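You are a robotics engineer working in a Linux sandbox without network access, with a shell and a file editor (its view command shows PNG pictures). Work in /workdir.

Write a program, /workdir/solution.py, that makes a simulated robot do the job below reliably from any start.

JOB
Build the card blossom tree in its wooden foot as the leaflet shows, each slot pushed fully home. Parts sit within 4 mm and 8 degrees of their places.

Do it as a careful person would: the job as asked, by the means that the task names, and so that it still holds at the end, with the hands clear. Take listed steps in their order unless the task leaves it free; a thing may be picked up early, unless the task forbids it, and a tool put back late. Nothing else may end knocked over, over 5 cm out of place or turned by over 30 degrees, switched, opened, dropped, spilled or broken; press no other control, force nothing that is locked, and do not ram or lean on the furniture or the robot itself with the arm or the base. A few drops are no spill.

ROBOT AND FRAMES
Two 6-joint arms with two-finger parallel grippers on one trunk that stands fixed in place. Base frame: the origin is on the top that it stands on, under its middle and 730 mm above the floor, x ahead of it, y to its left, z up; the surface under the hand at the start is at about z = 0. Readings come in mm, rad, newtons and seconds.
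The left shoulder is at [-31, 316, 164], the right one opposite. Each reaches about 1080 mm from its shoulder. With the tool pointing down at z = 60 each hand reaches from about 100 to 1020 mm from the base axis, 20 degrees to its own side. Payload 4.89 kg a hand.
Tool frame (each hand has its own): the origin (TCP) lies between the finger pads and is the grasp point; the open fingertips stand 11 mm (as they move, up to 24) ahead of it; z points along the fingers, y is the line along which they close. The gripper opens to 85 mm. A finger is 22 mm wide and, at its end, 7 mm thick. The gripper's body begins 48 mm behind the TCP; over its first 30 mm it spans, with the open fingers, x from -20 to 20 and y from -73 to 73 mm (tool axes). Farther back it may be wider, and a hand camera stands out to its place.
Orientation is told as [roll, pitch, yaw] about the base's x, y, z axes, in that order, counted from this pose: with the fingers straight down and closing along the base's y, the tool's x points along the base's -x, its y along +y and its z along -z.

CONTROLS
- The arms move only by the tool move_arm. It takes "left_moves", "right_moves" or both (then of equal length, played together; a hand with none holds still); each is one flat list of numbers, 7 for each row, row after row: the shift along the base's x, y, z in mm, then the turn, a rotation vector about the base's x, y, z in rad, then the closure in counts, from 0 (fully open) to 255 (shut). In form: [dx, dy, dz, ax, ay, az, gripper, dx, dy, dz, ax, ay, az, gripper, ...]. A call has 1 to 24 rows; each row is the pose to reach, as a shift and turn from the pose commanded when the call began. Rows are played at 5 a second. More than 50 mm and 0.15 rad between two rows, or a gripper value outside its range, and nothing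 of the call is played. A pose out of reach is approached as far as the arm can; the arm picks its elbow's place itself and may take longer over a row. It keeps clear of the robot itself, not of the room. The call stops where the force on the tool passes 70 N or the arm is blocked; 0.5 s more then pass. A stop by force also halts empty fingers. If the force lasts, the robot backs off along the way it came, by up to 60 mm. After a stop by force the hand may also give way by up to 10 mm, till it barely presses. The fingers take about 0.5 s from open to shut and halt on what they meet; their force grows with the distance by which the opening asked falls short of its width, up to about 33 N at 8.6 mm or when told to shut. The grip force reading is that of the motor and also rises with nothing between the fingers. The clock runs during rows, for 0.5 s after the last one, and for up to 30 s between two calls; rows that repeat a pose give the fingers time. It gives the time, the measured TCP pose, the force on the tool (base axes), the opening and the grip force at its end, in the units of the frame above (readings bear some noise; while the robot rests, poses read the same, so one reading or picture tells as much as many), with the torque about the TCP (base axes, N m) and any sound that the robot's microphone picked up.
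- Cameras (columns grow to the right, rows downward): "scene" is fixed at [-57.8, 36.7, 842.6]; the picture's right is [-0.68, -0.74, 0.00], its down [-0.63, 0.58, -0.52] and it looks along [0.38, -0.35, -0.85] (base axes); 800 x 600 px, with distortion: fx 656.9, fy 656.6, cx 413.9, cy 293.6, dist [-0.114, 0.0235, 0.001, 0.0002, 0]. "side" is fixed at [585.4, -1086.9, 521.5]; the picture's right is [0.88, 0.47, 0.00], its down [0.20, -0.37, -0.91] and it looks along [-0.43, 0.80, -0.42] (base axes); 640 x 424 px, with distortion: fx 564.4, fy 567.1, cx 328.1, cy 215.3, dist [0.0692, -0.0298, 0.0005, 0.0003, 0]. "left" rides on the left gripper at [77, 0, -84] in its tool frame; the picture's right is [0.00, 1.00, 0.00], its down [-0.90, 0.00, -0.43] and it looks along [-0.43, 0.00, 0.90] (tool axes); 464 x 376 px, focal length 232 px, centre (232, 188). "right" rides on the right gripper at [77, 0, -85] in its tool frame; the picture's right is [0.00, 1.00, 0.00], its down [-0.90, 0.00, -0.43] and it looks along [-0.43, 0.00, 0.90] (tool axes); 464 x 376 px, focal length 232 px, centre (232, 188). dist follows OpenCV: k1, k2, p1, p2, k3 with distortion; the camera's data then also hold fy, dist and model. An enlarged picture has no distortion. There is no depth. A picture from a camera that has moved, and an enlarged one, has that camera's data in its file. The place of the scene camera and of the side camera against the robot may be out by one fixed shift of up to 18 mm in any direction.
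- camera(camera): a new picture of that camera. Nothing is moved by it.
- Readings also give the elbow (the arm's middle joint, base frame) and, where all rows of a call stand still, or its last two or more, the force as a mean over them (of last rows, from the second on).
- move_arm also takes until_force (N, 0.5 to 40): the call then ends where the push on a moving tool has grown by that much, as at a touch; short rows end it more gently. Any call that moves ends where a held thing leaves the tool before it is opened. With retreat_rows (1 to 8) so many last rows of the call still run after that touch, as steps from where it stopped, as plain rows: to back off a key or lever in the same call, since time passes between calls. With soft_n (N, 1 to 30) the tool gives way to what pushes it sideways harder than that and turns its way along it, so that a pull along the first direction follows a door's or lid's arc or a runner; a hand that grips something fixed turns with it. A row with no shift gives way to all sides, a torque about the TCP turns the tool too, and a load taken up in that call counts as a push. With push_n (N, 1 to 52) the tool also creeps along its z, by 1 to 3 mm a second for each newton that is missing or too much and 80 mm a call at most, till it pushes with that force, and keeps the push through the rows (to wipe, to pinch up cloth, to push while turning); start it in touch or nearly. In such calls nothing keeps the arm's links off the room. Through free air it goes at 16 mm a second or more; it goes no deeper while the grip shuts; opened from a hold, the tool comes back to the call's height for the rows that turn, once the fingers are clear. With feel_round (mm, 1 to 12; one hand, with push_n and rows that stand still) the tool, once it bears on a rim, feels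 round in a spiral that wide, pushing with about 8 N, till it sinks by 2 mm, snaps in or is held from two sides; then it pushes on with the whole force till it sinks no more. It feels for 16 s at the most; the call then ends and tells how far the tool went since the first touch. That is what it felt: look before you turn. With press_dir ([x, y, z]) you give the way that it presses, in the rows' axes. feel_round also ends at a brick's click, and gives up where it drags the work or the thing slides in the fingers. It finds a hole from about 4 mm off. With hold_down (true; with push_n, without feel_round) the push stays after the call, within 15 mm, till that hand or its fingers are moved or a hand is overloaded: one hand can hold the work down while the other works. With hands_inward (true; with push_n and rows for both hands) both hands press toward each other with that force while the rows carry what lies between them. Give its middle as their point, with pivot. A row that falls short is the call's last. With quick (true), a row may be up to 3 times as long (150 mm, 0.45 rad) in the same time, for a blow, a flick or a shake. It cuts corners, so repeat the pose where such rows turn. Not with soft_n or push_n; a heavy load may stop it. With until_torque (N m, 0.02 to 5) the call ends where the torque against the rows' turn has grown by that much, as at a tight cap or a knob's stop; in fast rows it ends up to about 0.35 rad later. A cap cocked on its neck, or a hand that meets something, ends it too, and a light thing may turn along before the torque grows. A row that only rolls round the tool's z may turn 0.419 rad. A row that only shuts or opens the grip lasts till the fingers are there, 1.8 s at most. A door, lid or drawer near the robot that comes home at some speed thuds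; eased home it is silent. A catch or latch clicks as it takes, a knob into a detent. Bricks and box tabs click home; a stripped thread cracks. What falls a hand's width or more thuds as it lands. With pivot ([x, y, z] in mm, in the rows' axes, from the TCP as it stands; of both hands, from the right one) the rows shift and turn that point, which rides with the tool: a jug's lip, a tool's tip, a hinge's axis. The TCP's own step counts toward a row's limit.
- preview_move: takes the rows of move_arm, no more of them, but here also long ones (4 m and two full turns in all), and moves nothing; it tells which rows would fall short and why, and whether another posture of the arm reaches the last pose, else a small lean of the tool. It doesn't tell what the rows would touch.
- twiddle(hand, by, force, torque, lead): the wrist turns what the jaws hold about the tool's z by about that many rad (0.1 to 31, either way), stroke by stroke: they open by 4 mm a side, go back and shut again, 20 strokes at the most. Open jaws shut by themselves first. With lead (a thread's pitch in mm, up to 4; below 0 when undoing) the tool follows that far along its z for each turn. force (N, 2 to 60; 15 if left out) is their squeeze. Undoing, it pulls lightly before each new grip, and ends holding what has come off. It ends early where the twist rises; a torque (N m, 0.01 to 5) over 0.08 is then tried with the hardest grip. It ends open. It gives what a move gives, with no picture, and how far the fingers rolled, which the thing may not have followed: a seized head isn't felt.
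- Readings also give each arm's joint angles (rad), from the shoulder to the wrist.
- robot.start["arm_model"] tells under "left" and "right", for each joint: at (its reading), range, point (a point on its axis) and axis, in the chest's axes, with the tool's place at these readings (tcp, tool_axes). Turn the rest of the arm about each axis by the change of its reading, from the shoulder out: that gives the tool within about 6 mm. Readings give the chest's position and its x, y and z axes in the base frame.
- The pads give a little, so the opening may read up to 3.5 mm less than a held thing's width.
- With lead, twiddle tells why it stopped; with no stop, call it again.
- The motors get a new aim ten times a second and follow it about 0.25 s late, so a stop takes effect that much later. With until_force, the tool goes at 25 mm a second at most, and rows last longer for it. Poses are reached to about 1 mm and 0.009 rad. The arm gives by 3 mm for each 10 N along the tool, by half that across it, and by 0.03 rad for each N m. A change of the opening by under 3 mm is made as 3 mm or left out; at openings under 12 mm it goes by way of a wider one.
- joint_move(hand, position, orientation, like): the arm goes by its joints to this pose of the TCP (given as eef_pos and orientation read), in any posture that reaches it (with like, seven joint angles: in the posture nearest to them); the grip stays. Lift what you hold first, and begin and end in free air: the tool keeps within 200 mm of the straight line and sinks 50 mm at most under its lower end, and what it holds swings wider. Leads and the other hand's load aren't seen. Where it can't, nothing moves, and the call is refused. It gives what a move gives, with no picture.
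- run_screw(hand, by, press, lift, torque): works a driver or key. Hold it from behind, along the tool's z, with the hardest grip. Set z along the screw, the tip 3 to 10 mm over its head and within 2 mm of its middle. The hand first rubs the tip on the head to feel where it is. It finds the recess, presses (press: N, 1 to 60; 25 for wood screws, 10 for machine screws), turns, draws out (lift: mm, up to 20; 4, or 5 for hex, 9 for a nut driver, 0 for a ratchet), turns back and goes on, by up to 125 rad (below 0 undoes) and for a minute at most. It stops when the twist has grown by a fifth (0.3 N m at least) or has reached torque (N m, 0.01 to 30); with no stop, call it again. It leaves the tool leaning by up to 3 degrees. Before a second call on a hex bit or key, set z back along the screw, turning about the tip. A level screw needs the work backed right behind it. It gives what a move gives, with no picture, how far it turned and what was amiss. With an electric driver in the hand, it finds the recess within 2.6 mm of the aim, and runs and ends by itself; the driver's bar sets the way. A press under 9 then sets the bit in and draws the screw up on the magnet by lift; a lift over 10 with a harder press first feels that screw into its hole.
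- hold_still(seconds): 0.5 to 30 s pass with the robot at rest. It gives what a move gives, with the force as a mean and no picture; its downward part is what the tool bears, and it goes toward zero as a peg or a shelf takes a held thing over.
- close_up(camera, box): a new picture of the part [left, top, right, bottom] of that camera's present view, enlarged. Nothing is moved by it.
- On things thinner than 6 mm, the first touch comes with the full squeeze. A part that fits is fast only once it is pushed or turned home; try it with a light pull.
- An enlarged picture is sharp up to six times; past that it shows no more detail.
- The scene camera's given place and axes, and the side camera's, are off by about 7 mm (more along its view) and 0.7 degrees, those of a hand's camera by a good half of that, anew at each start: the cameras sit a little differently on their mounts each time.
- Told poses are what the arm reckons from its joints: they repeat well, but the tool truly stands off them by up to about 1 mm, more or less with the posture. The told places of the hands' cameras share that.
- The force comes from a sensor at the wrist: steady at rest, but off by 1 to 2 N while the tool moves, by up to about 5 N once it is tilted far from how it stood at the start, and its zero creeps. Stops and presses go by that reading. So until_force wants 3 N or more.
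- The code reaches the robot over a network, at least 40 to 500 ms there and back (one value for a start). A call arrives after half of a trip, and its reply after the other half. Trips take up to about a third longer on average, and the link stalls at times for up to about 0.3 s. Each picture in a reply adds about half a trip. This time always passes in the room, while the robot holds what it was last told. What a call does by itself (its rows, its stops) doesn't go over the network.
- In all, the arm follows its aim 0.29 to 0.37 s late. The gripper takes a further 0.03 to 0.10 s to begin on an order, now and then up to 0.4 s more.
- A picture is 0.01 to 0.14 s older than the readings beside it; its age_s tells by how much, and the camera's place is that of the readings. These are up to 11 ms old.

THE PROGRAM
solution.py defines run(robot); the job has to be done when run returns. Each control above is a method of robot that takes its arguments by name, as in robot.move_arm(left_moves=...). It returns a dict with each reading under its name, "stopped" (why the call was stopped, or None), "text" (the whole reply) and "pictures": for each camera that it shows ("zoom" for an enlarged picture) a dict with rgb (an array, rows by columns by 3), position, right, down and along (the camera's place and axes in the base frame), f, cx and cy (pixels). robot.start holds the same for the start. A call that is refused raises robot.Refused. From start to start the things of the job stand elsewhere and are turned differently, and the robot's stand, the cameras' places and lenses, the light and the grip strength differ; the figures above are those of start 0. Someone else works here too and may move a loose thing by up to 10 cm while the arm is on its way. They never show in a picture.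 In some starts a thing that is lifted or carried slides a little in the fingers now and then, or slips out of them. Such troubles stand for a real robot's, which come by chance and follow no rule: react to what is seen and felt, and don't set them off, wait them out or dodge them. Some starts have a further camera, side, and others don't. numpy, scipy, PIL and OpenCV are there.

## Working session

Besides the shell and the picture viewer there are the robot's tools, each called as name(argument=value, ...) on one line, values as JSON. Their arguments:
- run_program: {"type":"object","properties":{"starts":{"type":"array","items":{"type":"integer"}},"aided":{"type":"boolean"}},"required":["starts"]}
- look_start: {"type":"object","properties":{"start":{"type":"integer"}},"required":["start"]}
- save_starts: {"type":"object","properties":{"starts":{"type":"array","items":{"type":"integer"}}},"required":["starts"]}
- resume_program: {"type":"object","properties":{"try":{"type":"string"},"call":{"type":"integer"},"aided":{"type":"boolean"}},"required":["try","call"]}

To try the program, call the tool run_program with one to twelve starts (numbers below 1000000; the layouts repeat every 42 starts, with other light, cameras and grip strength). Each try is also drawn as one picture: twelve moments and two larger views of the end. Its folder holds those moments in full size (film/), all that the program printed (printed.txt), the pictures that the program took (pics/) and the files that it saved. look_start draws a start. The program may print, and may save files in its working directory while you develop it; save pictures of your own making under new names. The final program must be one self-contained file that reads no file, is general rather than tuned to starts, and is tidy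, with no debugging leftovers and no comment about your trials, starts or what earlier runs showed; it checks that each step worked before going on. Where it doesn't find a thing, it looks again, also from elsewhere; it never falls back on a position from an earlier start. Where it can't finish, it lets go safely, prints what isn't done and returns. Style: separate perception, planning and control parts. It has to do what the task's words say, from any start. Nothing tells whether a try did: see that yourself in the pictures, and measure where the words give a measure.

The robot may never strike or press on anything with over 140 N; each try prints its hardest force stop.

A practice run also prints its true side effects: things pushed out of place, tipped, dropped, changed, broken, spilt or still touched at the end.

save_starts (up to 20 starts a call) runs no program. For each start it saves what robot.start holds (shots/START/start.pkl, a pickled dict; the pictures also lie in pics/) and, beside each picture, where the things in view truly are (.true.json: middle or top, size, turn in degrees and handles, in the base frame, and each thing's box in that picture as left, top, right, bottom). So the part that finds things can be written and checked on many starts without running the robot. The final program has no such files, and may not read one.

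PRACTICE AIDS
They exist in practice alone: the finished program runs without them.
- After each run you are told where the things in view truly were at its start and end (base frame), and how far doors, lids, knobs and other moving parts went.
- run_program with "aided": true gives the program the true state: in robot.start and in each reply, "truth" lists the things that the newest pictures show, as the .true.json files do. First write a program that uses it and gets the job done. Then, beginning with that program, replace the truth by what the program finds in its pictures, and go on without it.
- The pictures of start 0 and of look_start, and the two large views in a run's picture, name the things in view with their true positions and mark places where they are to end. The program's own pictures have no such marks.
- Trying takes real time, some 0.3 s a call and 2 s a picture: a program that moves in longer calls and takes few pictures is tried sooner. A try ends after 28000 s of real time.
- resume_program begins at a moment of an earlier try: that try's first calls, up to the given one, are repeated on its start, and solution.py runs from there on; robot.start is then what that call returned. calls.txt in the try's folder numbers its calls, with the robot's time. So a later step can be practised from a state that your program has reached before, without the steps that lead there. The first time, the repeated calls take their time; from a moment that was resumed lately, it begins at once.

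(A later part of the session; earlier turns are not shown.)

```bash
cd /workdir; cat > summ2.py <<'E'
import json,glob,pickle,os,numpy as np
def truth(s):
    th={}
    for f in glob.glob(f'shots/{s}/pics/*.true.json'):
        for t in json.load(open(f))['things']:
            th[(t['name'],tuple(t['centre']))]=t
    return list(th.values())
if __name__=='__main__':
  for s in range(20,45):
    if not os.path.exists(f'shots/{s}/start.pkl'): continue
    th=truth(s)
    d=pickle.load(open(f'shots/{s}/start.pkl','rb'))
    g=lambda n:[(int(t['centre'][0]),int(t['centre'][1]),int(t['yaw'])) for t in th if t['name']==n]
    ds=g('blossom disc')
    print(s,'side' in d['pictures'],'F',g('tree foot'),'T',g('tall trunk card'),'L',g('leaflet'),len(ds),ds[0],ds[-1],g('blossom rack'),g('trunk stand'))
  for t in truth(1):
    if t['name'] in('blossom rack','trunk stand'):print(t)
E
python3 summ2.py
```

```text
20 True F [(364, -454, 60)] T [(204, -643, -85)] L [] 9 (240, -316, -89) (429, -207, -120) [(379, -179, -120)] []
21 True F [(218, -59, 174)] T [(435, -215, -77)] L [(617, -49, -89), (574, 583, -90)] 9 (161, 81, -91) (279, 248, -54) [] [(399, -224, -77)]
22 True F [(208, -308, 158)] T [(309, -562, -74)] L [(580, -223, -96)] 9 (242, -156, -66) (400, 53, -95) [(343, 58, -95), (312, -125, -66)] []
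23 True F [(275, -324, -41)] T [(204, -651, -97)] L [(501, -263, -98)] 9 (155, -186, -90) (280, -92, -84) [(223, -98, -84)] []
24 True F [(230, -316, 44)] T [(282, -580, -99)] L [(560, -202, -98)] 9 (231, -160, -98) (387, -38, -90) [(330, -38, -90)] [(245, -574, -99)]
25 True F [(340, -371, -83)] T [(297, -598, -68)] L [(536, -320, -95)] 9 (204, -190, -95) (348, -29, -59) [(299, -58, -59)] [(262, -612, -68)]
26 True F [(304, -388, 2)] T [(368, -681, -109)] L [(570, -410, -81), (574, 283, -90)] 9 (185, -245, -90) (340, -142, -87) [] [(333, -669, -109)]
27 True F [(295, -215, 156)] T [(311, -481, -97)] L [(564, -57, -98)] 9 (99, 18, -98) (365, 159, -84) [(309, 153, -84)] [(275, -476, -97)]
28 True F [(52, -221, 142)] T [(415, -399, -87)] L [(583, -214, -93)] 9 (179, -19, -114) (386, 96, -121) [(337, 126, -121)] [(378, -401, -87)]
29 True F [(308, -274, 8)] T [(346, -532, -102)] L [] 9 (124, -105, -102) (285, 44, -80) [(229, 34, -80)] [(310, -524, -102)]
30 True F [(370, -86, 74)] T [(217, -189, -66)] L [(558, -96, -90), (573, 583, -90)] 9 (248, 124, -94) (402, 238, -99) [] []
31 True F [(232, -357, -2)] T [(239, -554, -58)] L [(526, -345, -83), (524, 283, -90)] 9 (137, -226, -75) (353, -47, -72) [] [(208, -573, -58)]
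32 True F [(224, -254, 62)] T [(459, -522, -120)] L [(596, -163, -96)] 9 (228, -65, -101) (383, 46, -78) [(328, 34, -78), (303, -79, -101)] [(427, -503, -120)]
33 True F [(309, -353, -2)] T [(445, -606, -102)] L [(587, -238, -99)] 9 (269, -200, -81) (348, -76, -109) [] [(409, -598, -102)]
34 True F [(162, -194, 113)] T [(263, -430, -110)] L [(572, -161, -80)] 9 (178, -11, -89) (441, 129, -104) [(386, 142, -104)] [(228, -417, -110)]
35 True F [(219, -260, -5)] T [(248, -542, -62)] L [(510, -276, -83)] 9 (152, -114, -82) (229, 14, -81) [(227, -103, -82), (173, 5, -81)] []
37 True F [(276, -350, 27)] T [(282, -617, -108)] L [(543, -167, -87)] 9 (203, -207, -74) (371, -21, -93) [(314, -18, -93)] [(247, -606, -108)]
38 True F [(220, -196, -148)] T [(381, -467, -103)] L [(568, -9, -95)] 9 (179, -59, -66) (390, 116, -108) [(336, 134, -108)] [(345, -458, -103)]
39 True F [(194, -232, -46)] T [(331, -514, -126)] L [(557, -198, -84)] 9 (217, -92, -90) (329, 39, -73) [(293, -92, -90), (275, 22, -73)] [(302, -492, -126)]
40 True F [(222, -351, 177)] T [(227, -611, -105)] L [(613, -293, -90)] 9 (240, -202, -78) (244, -66, -91) [(315, -186, -78)] []
41 True F [(230, -240, 143)] T [(416, -468, -89)] L [(597, -187, -85)] 9 (177, -72, -100) (382, 58, -77) [(326, 45, -77)] [(379, -468, -89)]
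42 True F [(275, -331, 63)] T [(270, -614, -58)] L [(573, -308, -86)] 9 (206, -200, -88) (289, -93, -83) [(282, -197, -88)] [(239, -633, -58)]
43 True F [(304, -311, 22)] T [(272, -540, -86)] L [(548, -108, -89)] 9 (241, -84, -100) (289, 61, -77) [(316, -98, -100)] []
44 True F [(205, -332, -21)] T [(349, -545, -90)] L [(508, -371, -84)] 9 (74, -174, -74) (407, -68, -78) [(351, -80, -78)] [(313, -546, -90)]
{'name': 'blossom rack', 'centre': [316.0, -98.0, 12.0], 'size': [65.0, 188.0, 24.0], 'yaw': -100.0, 'tilt': 0, 'foot_top_z': [0.0, 24.0], 'box': [137, 0, 198, 86]}
{'name': 'trunk stand', 'centre': [235.0, -542.0, 15.0], 'size': [90.0, 106.0, 30.0], 'yaw': -87.0, 'tilt': 0, 'foot_top_z': [0.0, 30.0]}
```

```bash
cd /workdir; cat > solution.py <<'E'
import numpy as np
from PIL import Image
def run(robot):
    for k in range(1):
        r=robot.close_up(camera='scene',box=[140,0,440,225]); print(r['text'], {a:(b.shape if a=='rgb' else b) for a,b in r['pictures']['zoom'].items()})
        r=robot.close_up(camera='scene',box=[150,140,390,320])
        r=robot.close_up(camera='scene',box=[280,280,440,400])
        r=robot.close_up(camera='side',box=[180,220,400,424])
        r=robot.close_up(camera='left',box=[0,0,232,188]); print(r['text'], {a:(b.shape if a=='rgb' else b) for a,b in r['pictures']['zoom'].items()})
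        r=robot.move_arm(right_moves=[0,0,20,0,0,0,0]); print(r['text'], r['pictures'].keys(), r.keys())
E
```

```text
(no output)
```

run_program(starts=[0], aided=true)

```text
start 0: the program ran to its end; ended at 2 s after 6 calls; force stops 0; side effects: none; picture: runs/004_start0/film.png
truly, at the start (base frame, mm): tree foot middle [275.0, -331.0, 16.0], turned 63.0 degrees; short trunk card middle [210.0, -651.0, 93.0], turned -58.0 degrees; tall trunk card middle [270.0, -614.0, 113.0], turned -58.0 degrees; blossom disc middle [206.0, -200.0, 35.0], turned -88.0 degrees; blossom disc middle [244.0, -199.0, 35.0], turned -88.0 degrees; blossom disc middle [282.0, -197.0, 35.0], turned -88.0 degrees; blossom disc middle [320.0, -196.0, 35.0], turned -88.0 degrees; blossom disc middle [358.0, -195.0, 35.0], turned -88.0 degrees; blossom disc middle [176.0, -107.0, 35.0], turned -83.0 degrees; blossom disc middle [213.0, -103.0, 35.0], turned -83.0 degrees; blossom disc middle [251.0, -98.0, 35.0], turned -83.0 degrees; blossom disc middle [289.0, -93.0, 35.0], turned -83.0 degrees; middle post middle [375.0, 43.0, 72.0], turned 90.0 degrees; leaflet middle [573.0, -308.0, 133.0], turned -86.0 degrees; caddy knob middle [265.0, 33.0, 19.0], turned 90.0 degrees; disc roll middle [290.0, 108.0, 24.0], turned 90.0 degrees
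truly, at the end (base frame, mm): tree foot middle [275.0, -331.0, 16.0], turned 63.0 degrees; short trunk card middle [210.0, -651.0, 93.0], turned -58.0 degrees; tall trunk card middle [270.0, -614.0, 113.0], turned -58.0 degrees; blossom disc middle [206.0, -200.0, 35.0], turned -88.0 degrees; blossom disc middle [244.0, -199.0, 35.0], turned -88.0 degrees; blossom disc middle [282.0, -197.0, 35.0], turned -88.0 degrees; blossom disc middle [320.0, -196.0, 35.0], turned -88.0 degrees; blossom disc middle [358.0, -195.0, 35.0], turned -88.0 degrees; blossom disc middle [176.0, -107.0, 35.0], turned -83.0 degrees; blossom disc middle [213.0, -103.0, 35.0], turned -83.0 degrees; blossom disc middle [251.0, -98.0, 35.0], turned -83.0 degrees; blossom disc middle [289.0, -93.0, 35.0], turned -83.0 degrees; middle post middle [375.0, 43.0, 72.0], turned 90.0 degrees; caddy knob middle [265.0, 33.0, 19.0], turned 90.0 degrees; leaflet middle [573.0, -308.0, 133.0], turned -86.0 degrees; disc roll middle [290.0, 108.0, 24.0], turned 90.0 degrees
2.52 times; it has an f, cx and cy of its own {'position': array([-57.8,  36.7, 842.6]), 'right': array([-0.6778, -0.7353,  0.    ]), 'down': array([-0.6273,  0.5782, -0.5217]), 'along': array([ 0.3836, -0.3536, -0.8531]), 'f': 1655.3, 'cx': 727.2, 'cy': 774.7, 'age_s': 0.063, 'rgb': (602, 800, 3)}
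2.00 times; it has an f, cx and cy of its own {'position': array([310.3, -41.7, 432.7]), 'right': array([-0.0021,  1.    , -0.0014]), 'down': array([0.9017, 0.0026, 0.4325]), 'along': array([ 4.325e-01, -3.000e-04, -9.017e-01]), 'f': 464.0, 'cx': 464.0, 'cy': 376.0, 'age_s': 0.048, 'rgb': (376, 464, 3)}
clock: 1.8
left_eef_pos: [386.7, -42.3, 348.6]
left_orientation: [-0.002, -0.002, 0.002]
left_contact_force: [0.2, -0.3, 0.2]
left_ft_torque: [0.05, 0.02, -0.01]
left_width: 85.1
left_grip_force: 0.1
left_joint angles: [0.717, 0.134, 0.0, 1.422, 1.56, 1.571, 0.717]
left_elbow: [98.0, 377.1, 584.8]
right_eef_pos: [528.2, -611.4, 271.5]
right_orientation: [-0.002, -0.002, 0.0]
right_contact_force: [-0.2, 0.3, -0.2]
right_ft_torque: [-0.03, -0.02, -0.01]
right_width: 85.1
right_grip_force: 0.0
right_joint angles: [-0.656, 0.007, 0.0, 1.759, 1.768, 1.571, -0.656]
right_elbow: [66.0, -416.0, 589.0]
right joints allow a turn about the tool's z of: [3.665, -2.269]
chest position: [-0.0, -0.1, 164.1]
chest axes: [[1.0, 0.0, 0.0], [0.0, 1.0, 0.0], [0.0, 0.0, 1.0]] dict_keys([]) dict_keys(['stopped', 'text', 'clock', 'left_eef_pos', 'left_orientation', 'left_contact_force', 'left_ft_torque', 'left_width', 'left_grip_force', 'left_joint angles', 'left_elbow', 'right_eef_pos', 'right_orientation', 'right_contact_force', 'right_ft_torque', 'right_width', 'right_grip_force', 'right_joint angles', 'right_elbow', "right joints allow a turn about the tool's z of", 'chest position', 'chest axes', 'truth', 'pictures'])
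```

```bash
cd /workdir; ls -R runs/004_start0; cat runs/004_start0/calls.txt
```

```text
runs/004_start0:
calls.txt
film
film.png
pics
printed.txt
solution.py

runs/004_start0/film:
00_0s.png
01_0s.png
02_0s.png
03_0s.png
04_0s.png
05_0s.png
06_2s.png
07_2s.png
08_2s.png
09_2s.png
10_2s.png
11_2s.png

runs/004_start0/pics:
000_left.json
000_left.png
000_right.json
000_right.png
000_scene.json
000_scene.png
000_side.json
000_side.png
001_zoom.json
001_zoom.png
002_zoom.json
002_zoom.png
003_zoom.json
003_zoom.png
004_zoom.json
004_zoom.png
005_zoom.json
005_zoom.png
1 0.2 s close_up
2 0.3 s close_up
3 0.5 s close_up
4 0.7 s close_up
5 0.8 s close_up
6 1.8 s move_arm
```

View /workdir/runs/004_start0/film.png

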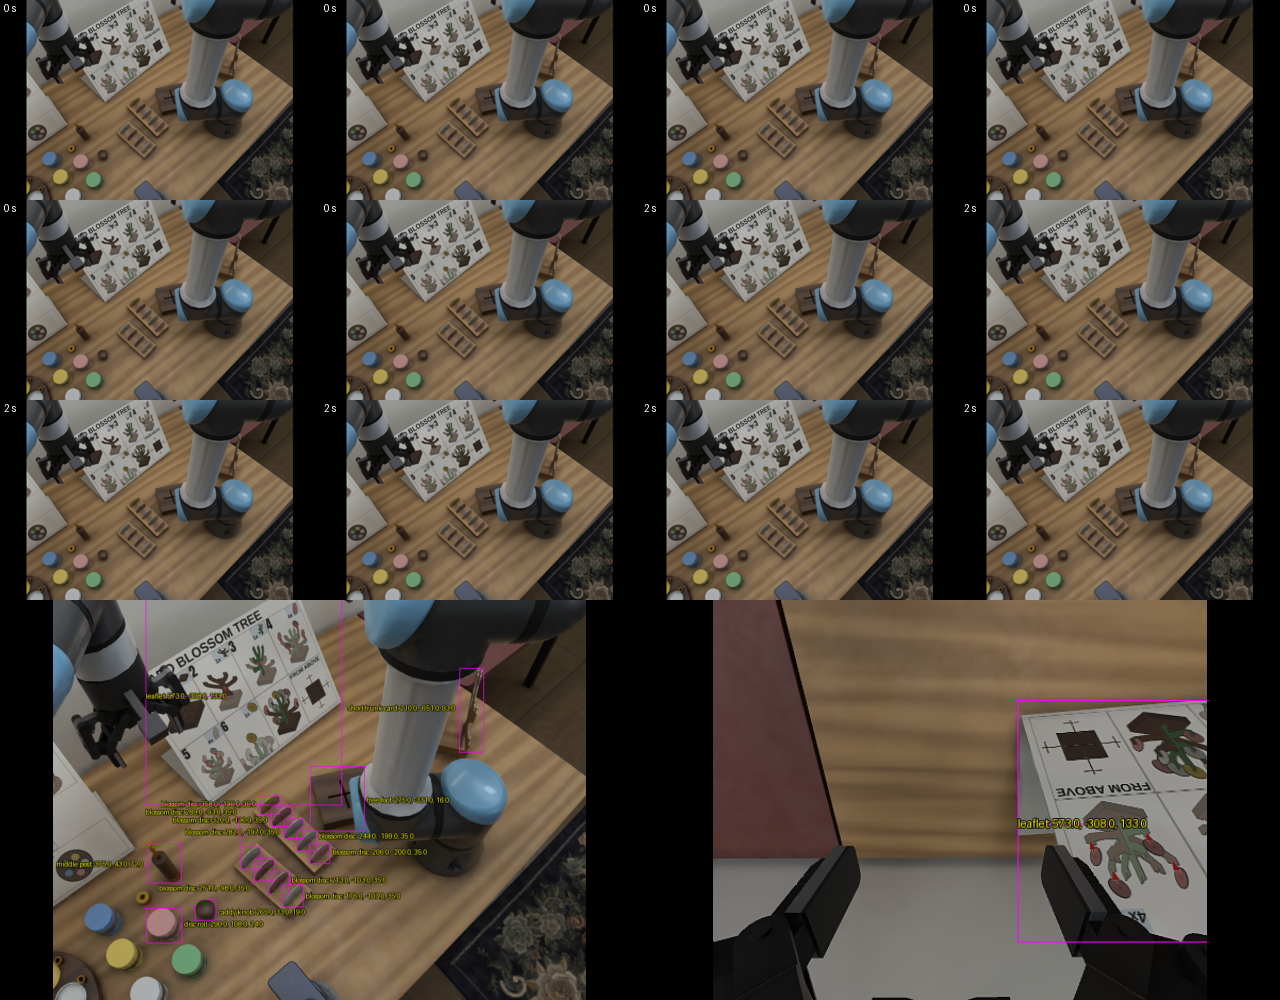

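```bash
mkdir -p /workdir/dev; cd /workdir; cat > dev/lib0.py <<'E'
import numpy as np, pickle
from scipy.spatial.transform import Rotation as Rot
R0=np.diag([-1.,1,-1])
def RR(rpy): return Rot.from_euler('xyz',rpy).as_matrix()@R0
class Arm:
    def __init__(s,robot,hand):
        s.robot=robot; s.hand=hand; s.last=robot.start
        s.p=np.array(robot.start[hand+'_eef_pos'],float); s.R=RR(robot.start[hand+'_orientation']); s.g=0
    def go(s,p,R=None,g=None,step=45,astep=0.14,**kw):
        p=np.array(p,float); R=s.R if R is None else R
        if g is not None: s.g=g
        while True:
            d=p-s.p; w=Rot.from_matrix(R@s.R.T).as_rotvec()
            n=max(1,int(np.ceil(max(np.linalg.norm(d)/step,np.linalg.norm(w)/astep))))
            m=min(n,24)
            rows=[]
            for i in range(1,m+1): rows+=list(d*i/n)+list(w*i/n)+[s.g]
            r=getattr(s.robot,'move_arm')(**{s.hand+'_moves':[float(x) for x in rows]},**kw)
            s.last=r
            s.p=s.p+d*m/n; s.R=Rot.from_rotvec(w*m/n).as_matrix()@s.R
            if r['stopped']:
                print('STOP',r['stopped']); s.p=np.array(r[s.hand+'_eef_pos']); s.R=RR(r[s.hand+'_orientation']); return r
            if m==n: return r
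def th(r,name): return [t for t in r['truth'] if t['name']==name]
E
cat dev/lib0.py > solution.py; cat >> solution.py <<'E'
def run(robot):
    print(type(robot.start['truth']), str(robot.start['truth'])[:300])
    R=Arm(robot,'right'); L=Arm(robot,'left')
    L.go([386,150,380])
    R.go([450,-611,380])
    r=R.go([330,-325,380],RR([0,-0.35,0.07])); print(r['right_eef_pos'],r['right_orientation'])
    robot.camera(camera='right')
    for box in ([80,20,384,266],[80,20,232,143],[232,20,384,143],[80,143,232,266],[232,143,384,266]):
        robot.close_up(camera='right',box=box)
    robot.close_up(camera='scene',box=[140,0,440,310])
E
```

```text
(no output)
```

run_program(starts=[0], aided=true)

```text
start 0: the program ran to its end; ended at 7 s after 10 calls; force stops 0; side effects: none; picture: runs/005_start0/film.png
truly, at the start (base frame, mm): tree foot middle [275.0, -331.0, 16.0], turned 63.0 degrees; short trunk card middle [210.0, -651.0, 93.0], turned -58.0 degrees; tall trunk card middle [270.0, -614.0, 113.0], turned -58.0 degrees; blossom disc middle [206.0, -200.0, 35.0], turned -88.0 degrees; blossom disc middle [244.0, -199.0, 35.0], turned -88.0 degrees; blossom disc middle [282.0, -197.0, 35.0], turned -88.0 degrees; blossom disc middle [320.0, -196.0, 35.0], turned -88.0 degrees; blossom disc middle [358.0, -195.0, 35.0], turned -88.0 degrees; blossom disc middle [176.0, -107.0, 35.0], turned -83.0 degrees; blossom disc middle [213.0, -103.0, 35.0], turned -83.0 degrees; blossom disc middle [251.0, -98.0, 35.0], turned -83.0 degrees; blossom disc middle [289.0, -93.0, 35.0], turned -83.0 degrees; middle post middle [375.0, 43.0, 72.0], turned 90.0 degrees; leaflet middle [573.0, -308.0, 133.0], turned -86.0 degrees; caddy knob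 middle [265.0, 33.0, 19.0], turned 90.0 degrees; disc roll middle [290.0, 108.0, 24.0], turned 90.0 degrees
truly, at the end (base frame, mm): tree foot middle [275.0, -331.0, 16.0], turned 63.0 degrees; short trunk card middle [210.0, -651.0, 93.0], turned -58.0 degrees; tall trunk card middle [270.0, -614.0, 113.0], turned -58.0 degrees; blossom disc middle [206.0, -200.0, 35.0], turned -88.0 degrees; blossom disc middle [244.0, -199.0, 35.0], turned -88.0 degrees; blossom disc middle [282.0, -197.0, 35.0], turned -88.0 degrees; blossom disc middle [320.0, -196.0, 35.0], turned -88.0 degrees; blossom disc middle [358.0, -195.0, 35.0], turned -88.0 degrees; blossom disc middle [176.0, -107.0, 35.0], turned -83.0 degrees; blossom disc middle [213.0, -103.0, 35.0], turned -83.0 degrees; blossom disc middle [251.0, -98.0, 35.0], turned -83.0 degrees; blossom disc middle [289.0, -93.0, 35.0], turned -83.0 degrees; middle post middle [375.0, 43.0, 72.0], turned 90.0 degrees; disc roll middle [375.0, 193.0, 24.0], turned 90.0 degrees; disc roll middle [290.0, 108.0, 24.0], turned 90.0 degrees; disc roll middle [290.0, 193.0, 24.0], turned 90.0 degrees
<class 'list'> [{'name': 'tree foot', 'centre': [275.0, -331.0, 16.0], 'size': [120.0, 120.0, 32.0], 'yaw': 63.0, 'tilt': 0, 'foot_top_z': [0.0, 32.0]}, {'name': 'short trunk card', 'centre': [210.0, -651.0, 93.0], 'size': [236.0, 3.0, 165.0], 'yaw': -58.0, 'tilt': 1, 'foot_top_z': [10.0, 175.0]}, {'name': 'tall t
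[329.2, -324.8, 379.7] [-0.003, -0.351, 0.072]
```

```bash
cd /workdir; cat > dev/mont.py <<'E'
import sys,cv2,numpy as np
def mont(ims,cols,out,scale=1.0):
    ims=[cv2.imread(i) if isinstance(i,str) else i for i in ims]
    if scale!=1: ims=[cv2.resize(i,None,fx=scale,fy=scale,interpolation=cv2.INTER_AREA if scale<1 else cv2.INTER_CUBIC) for i in ims]
    h=max(i.shape[0] for i in ims); w=max(i.shape[1] for i in ims)
    rows=(len(ims)+cols-1)//cols
    M=np.zeros((rows*h,cols*w,3),np.uint8)
    for k,i in enumerate(ims):
        if i.ndim==2: i=cv2.cvtColor(i,cv2.COLOR_GRAY2BGR)
        M[k//cols*h:k//cols*h+i.shape[0],k%cols*w:k%cols*w+i.shape[1]]=i
    cv2.imwrite(out,M)
if __name__=='__main__':
    mont(sys.argv[4:],int(sys.argv[2]),sys.argv[1],float(sys.argv[3]))
E
ls runs/005_start0/pics/*.png; python3 - <<'E'
import sys; sys.path.insert(0,'dev')
from mont import *
import glob
f=sorted(glob.glob('runs/005_start0/pics/00[1-6]*.png'))
ims=[cv2.imread(x)[::-1,::-1] for x in f]
mont([ims[0],ims[5],ims[4],ims[1],ims[3],ims[2]],3,'/tmp/m.png',1.2)
E
```

```text
runs/005_start0/pics/000_left.png
runs/005_start0/pics/000_right.png
runs/005_start0/pics/000_scene.png
runs/005_start0/pics/000_side.png
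runs/005_start0/pics/005_right.png
runs/005_start0/pics/006_zoom.png
runs/005_start0/pics/007_zoom.png
runs/005_start0/pics/008_zoom.png
runs/005_start0/pics/009_zoom.png
runs/005_start0/pics/010_zoom.png
runs/005_start0/pics/011_zoom.pngTraceback (most recent call last):
  File "<stdin>", line 6, in <module>
IndexError: list index out of range
```

View /tmp/m.png

```text
The path /tmp/m.png does not exist. Please provide a valid path.
```

```bash
cd /workdir; python3 - <<'E'
import sys; sys.path.insert(0,'dev')
from mont import *
import glob
f=sorted(glob.glob('runs/005_start0/pics/*.png'))[4:]
ims=[cv2.imread(x)[::-1,::-1] for x in f]
mont([ims[0],ims[5],ims[4],ims[1],ims[3],ims[2]],3,'/tmp/m.png',1.2)
E
```

```text
(no output)
```

View /tmp/m.png

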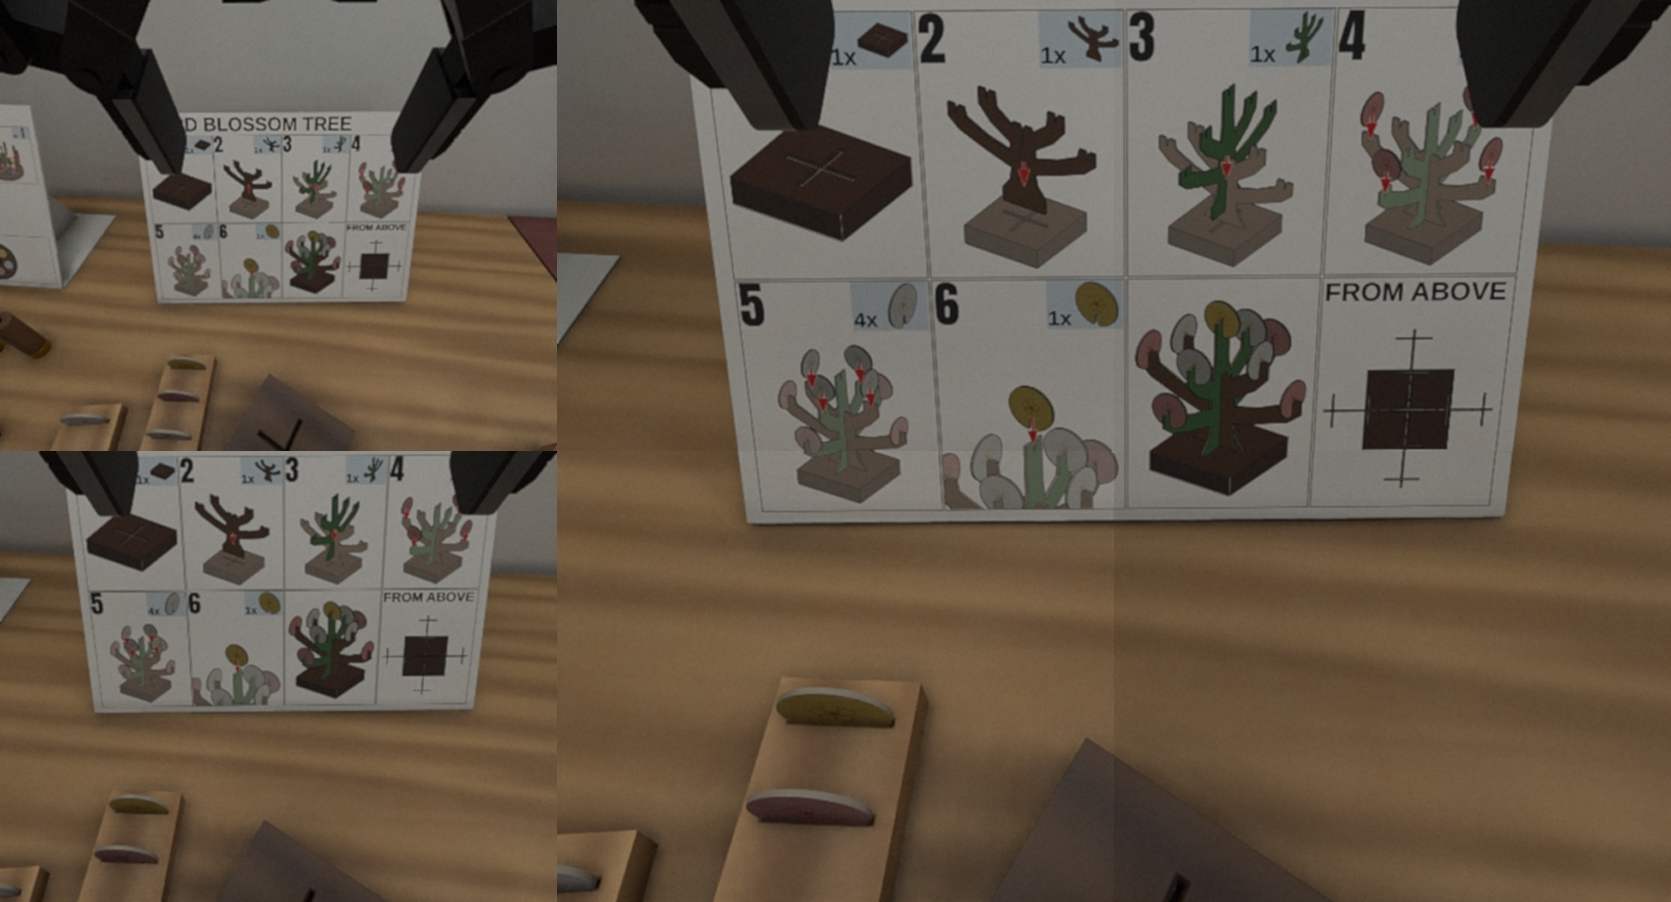

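```bash
cd /workdir; python3 - <<'E'
import sys; sys.path.insert(0,'dev')
from mont import *
mont([f'shots/{s}/pics/000_scene.png' for s in (1,2,3,4,5,6,8,9,15)],3,'/tmp/m.png',0.75)
E
```

```text
(no output)
```

View /tmp/m.png

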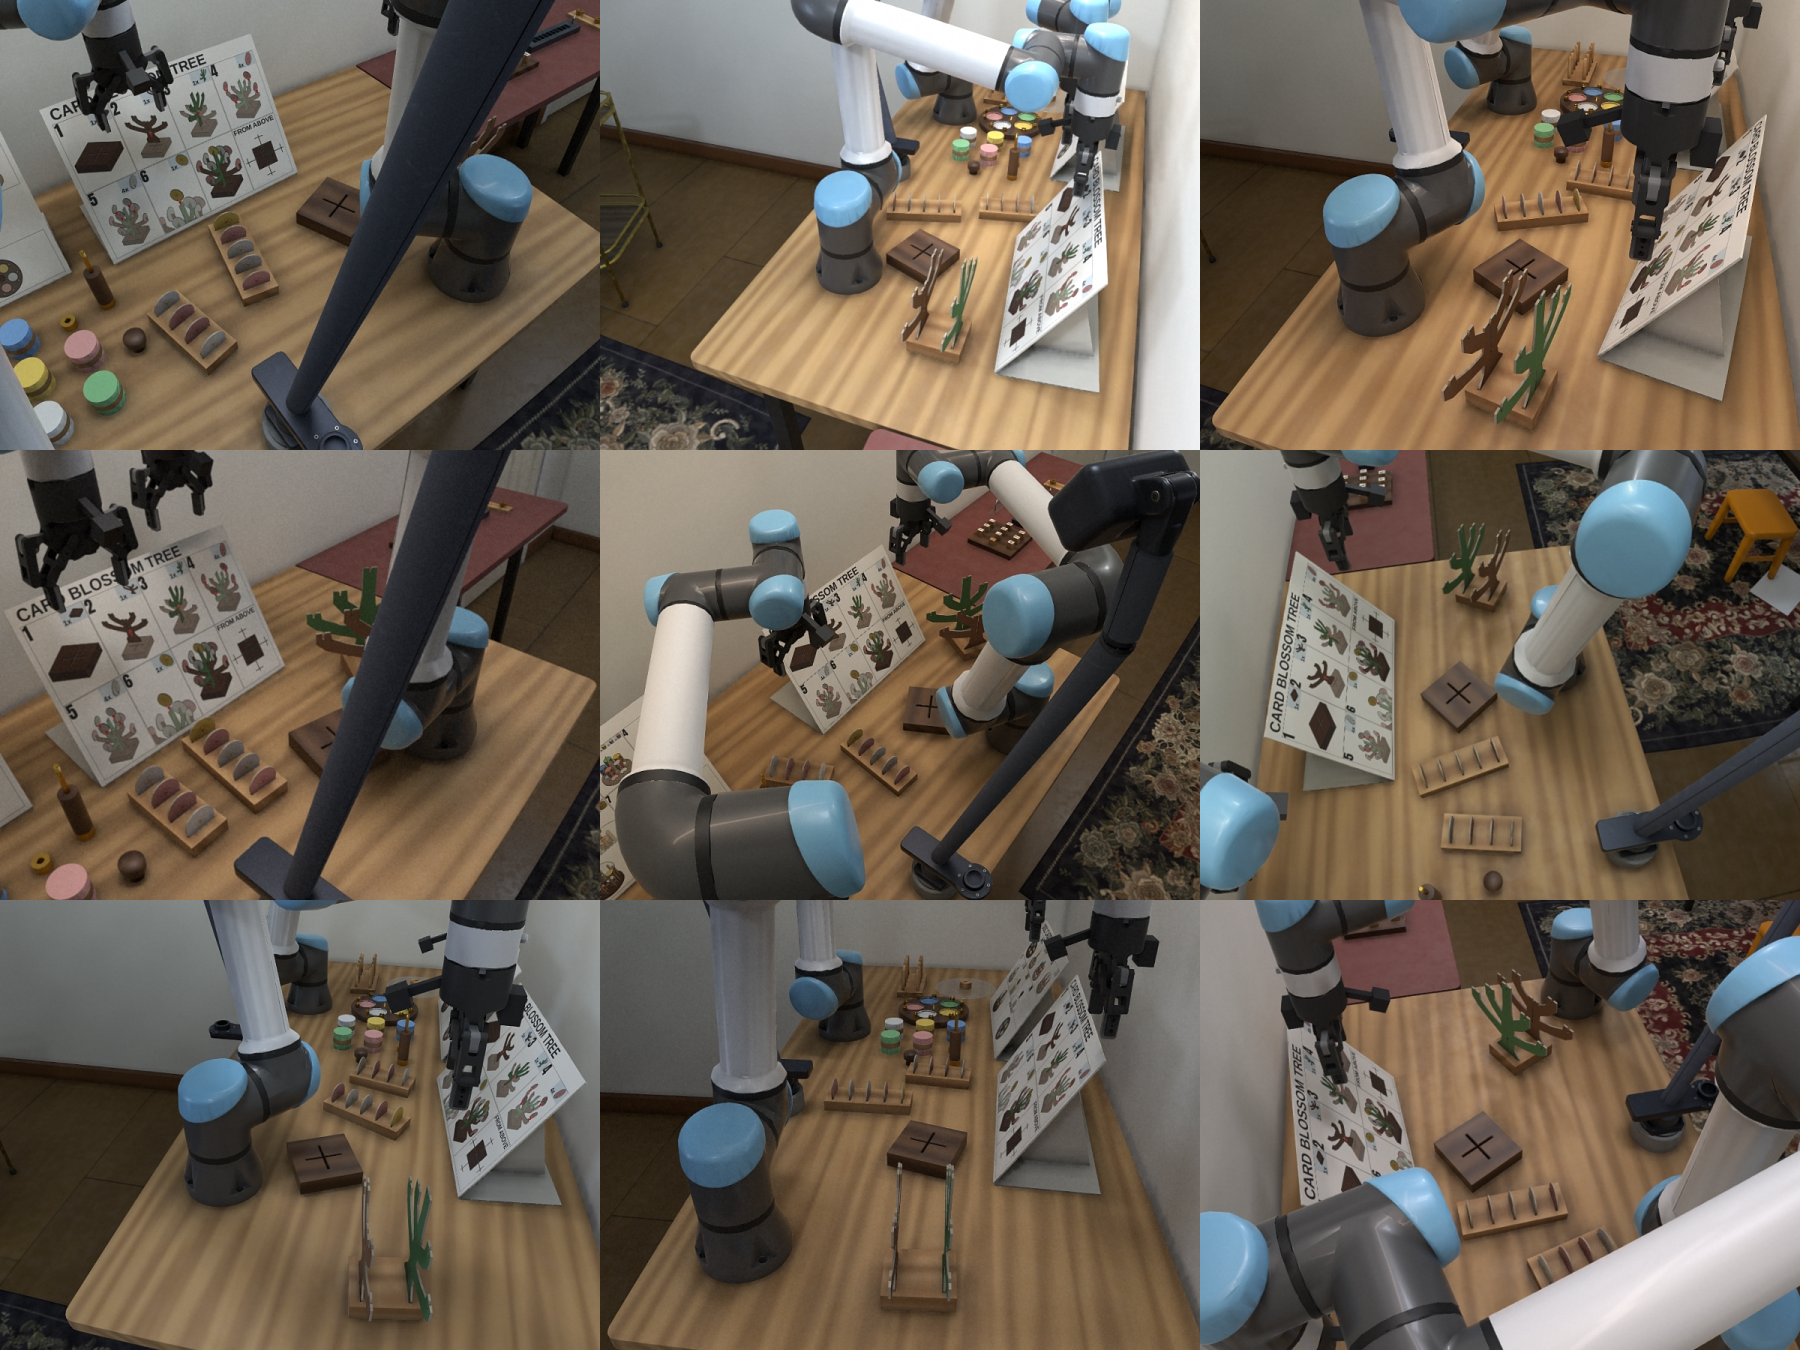

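```bash
cd /workdir; cat >> dev/lib0.py <<'E'
def proj(c,P):
    P=np.atleast_2d(P)-c['position']
    z=P@c['along']; return np.c_[c['cx']+c['f']*(P@c['right'])/z, c['cy']+c['f']*(P@c['down'])/z]
def zoom(robot,hand,P,k):
    c=robot.camera(camera=hand)['pictures'][hand] if not hasattr(zoom,'c') or zoom.c is None else zoom.c
    zoom.c=c
    u,v=proj(c,np.array(P,float))[0]; w,h=232/k,188/k
    u=np.clip(u,w,464-w); v=np.clip(v,h,376-h)
    return robot.close_up(camera=hand,box=[float(u-w),float(v-h),float(u+w),float(v+h)])['pictures']['zoom']
def aim(arm,P,dist,rpy):
    R=RR(rpy); al=R@np.array([-0.4317,0,0.902]); c=np.array(P)-al*dist
    zoom.c=None
    r=arm.go(c-R@np.array([77,0,-84.5]),R); print(r[arm.hand+'_eef_pos'],r[arm.hand+'_orientation'],r[arm.hand+'_joint angles'])
    return r
E
cat dev/lib0.py > solution.py; cat >> solution.py <<'E'
def run(robot):
    R=Arm(robot,'right'); L=Arm(robot,'left')
    L.go([500,300,400])
    R.go([450,-260,380])
    aim(R,[575,-52,110],330,[0,-0.55,-0.1])
    c=robot.camera(camera='right')
    for v in (150,205):
      for u in (125,195,265,335):
        robot.close_up(camera='right',box=[u-48,v-39,u+48,v+39])
    R.go([350,-150,350],RR([0,0,0]))
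    aim(R,[315,-150,32],200,[0,0.2,0]); zoom(robot,'right',[315,-150,32],2);zoom(robot,'right',[315,-150,32],5)
    aim(R,[288,-4,40],220,[0,-0.3,0]); zoom(robot,'right',[288,-4,40],2);zoom(robot,'right',[212,-2,40],4);zoom(robot,'right',[364,-5,40],6)
    R.go([350,-200,350],RR([0,0,0]))
    aim(R,[400,-435,120],330,[0,-0.3,-0.15]); zoom(robot,'right',[400,-435,120],1.5)
    aim(R,[400,-435,120],270,[0,0.3,-0.15]); zoom(robot,'right',[400,-435,120],1.5);zoom(robot,'right',[450,-441,215],5)
E
```

```text
(no output)
```

run_program(starts=[11])

```text
start 11: the program ran to its end; ended at 17 s after 30 calls; force stops 0; side effects: none; picture: runs/006_start11/film.png
truly, at the start (base frame, mm): tree foot middle [315.0, -150.0, 16.0], turned -93.0 degrees; short trunk card middle [380.0, -431.0, 93.0], turned -99.0 degrees; tall trunk card middle [450.0, -441.0, 113.0], turned -99.0 degrees; blossom disc middle [212.0, -2.0, 35.0], turned -91.0 degrees; blossom disc middle [250.0, -3.0, 35.0], turned -91.0 degrees; blossom disc middle [288.0, -4.0, 35.0], turned -91.0 degrees; blossom disc middle [326.0, -5.0, 35.0], turned -91.0 degrees; blossom disc middle [364.0, -5.0, 35.0], turned -91.0 degrees; blossom disc middle [293.0, 137.0, 35.0], turned -84.0 degrees; blossom disc middle [331.0, 141.0, 35.0], turned -84.0 degrees; blossom disc middle [369.0, 144.0, 35.0], turned -84.0 degrees; blossom disc middle [407.0, 148.0, 35.0], turned -84.0 degrees; leaflet middle [584.0, -52.0, 133.0], turned -96.0 degrees; trunk stand middle [413.0, -436.0, 15.0], turned -99.0 degrees; middle post middle [375.0, 243.0, 72.0], turned 90.0 degrees; leaflet middle [574.0, 483.0, 133.0], turned -90.0 degrees
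truly, at the end (base frame, mm): tree foot middle [315.0, -150.0, 16.0], turned -93.0 degrees; short trunk card middle [380.0, -431.0, 93.0], turned -99.0 degrees; tall trunk card middle [450.0, -441.0, 113.0], turned -99.0 degrees; blossom disc middle [212.0, -2.0, 35.0], turned -91.0 degrees; blossom disc middle [250.0, -3.0, 35.0], turned -91.0 degrees; blossom disc middle [288.0, -4.0, 35.0], turned -91.0 degrees; blossom disc middle [326.0, -5.0, 35.0], turned -91.0 degrees; blossom disc middle [364.0, -5.0, 35.0], turned -91.0 degrees; blossom disc middle [293.0, 137.0, 35.0], turned -84.0 degrees; blossom disc middle [331.0, 141.0, 35.0], turned -84.0 degrees; blossom disc middle [369.0, 144.0, 35.0], turned -84.0 degrees; blossom disc middle [407.0, 148.0, 35.0], turned -84.0 degrees; trunk stand middle [413.0, -436.0, 15.0], turned -99.0 degrees; leaflet middle [574.0, 483.0, 133.0], turned -90.0 degrees; middle post middle [375.0, 243.0, 72.0], turned 90.0 degrees; disc roll middle [375.0, 392.0, 24.0], turned 90.0 degrees
[408.6, -35.1, 257.8] [-0.006, -0.544, -0.098] [0.761, -0.033, 0.0, 2.025, 2.365, 1.977, 0.784]
[324.8, -149.7, 128.5] [0.002, 0.204, 0.003] [0.38, -0.098, 0.0, 2.213, 1.923, 1.494, 0.37]
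[236.3, -3.5, 144.0] [0.0, -0.3, -0.004] [1.007, -0.017, 0.0, 2.215, 2.36, 1.824, 0.99]
[285.7, -387.6, 310.2] [-0.003, -0.262, -0.129] [-0.67, -1.021, 0.0, 2.239, 1.445, 1.44, -0.525]
[419.4, -407.4, 289.3] [0.007, 0.34, -0.129] [-0.309, -0.157, 0.0, 1.813, 1.318, 1.623, -0.169]
```

```bash
cd /workdir; python3 - <<'E'
import sys; sys.path.insert(0,'dev')
from mont import *
import glob
f=sorted(glob.glob('runs/006_start11/pics/*.png'))[4:]
ims=[cv2.convertScaleAbs(cv2.imread(x)[::-1,::-1],alpha=1.3) for x in f]
print(len(ims))
mont(ims[1:9][::-1],4,'/tmp/m.png',1.0)
mont(ims[9:],4,'/tmp/m2.png',1.0)
E
```

```text
21
```

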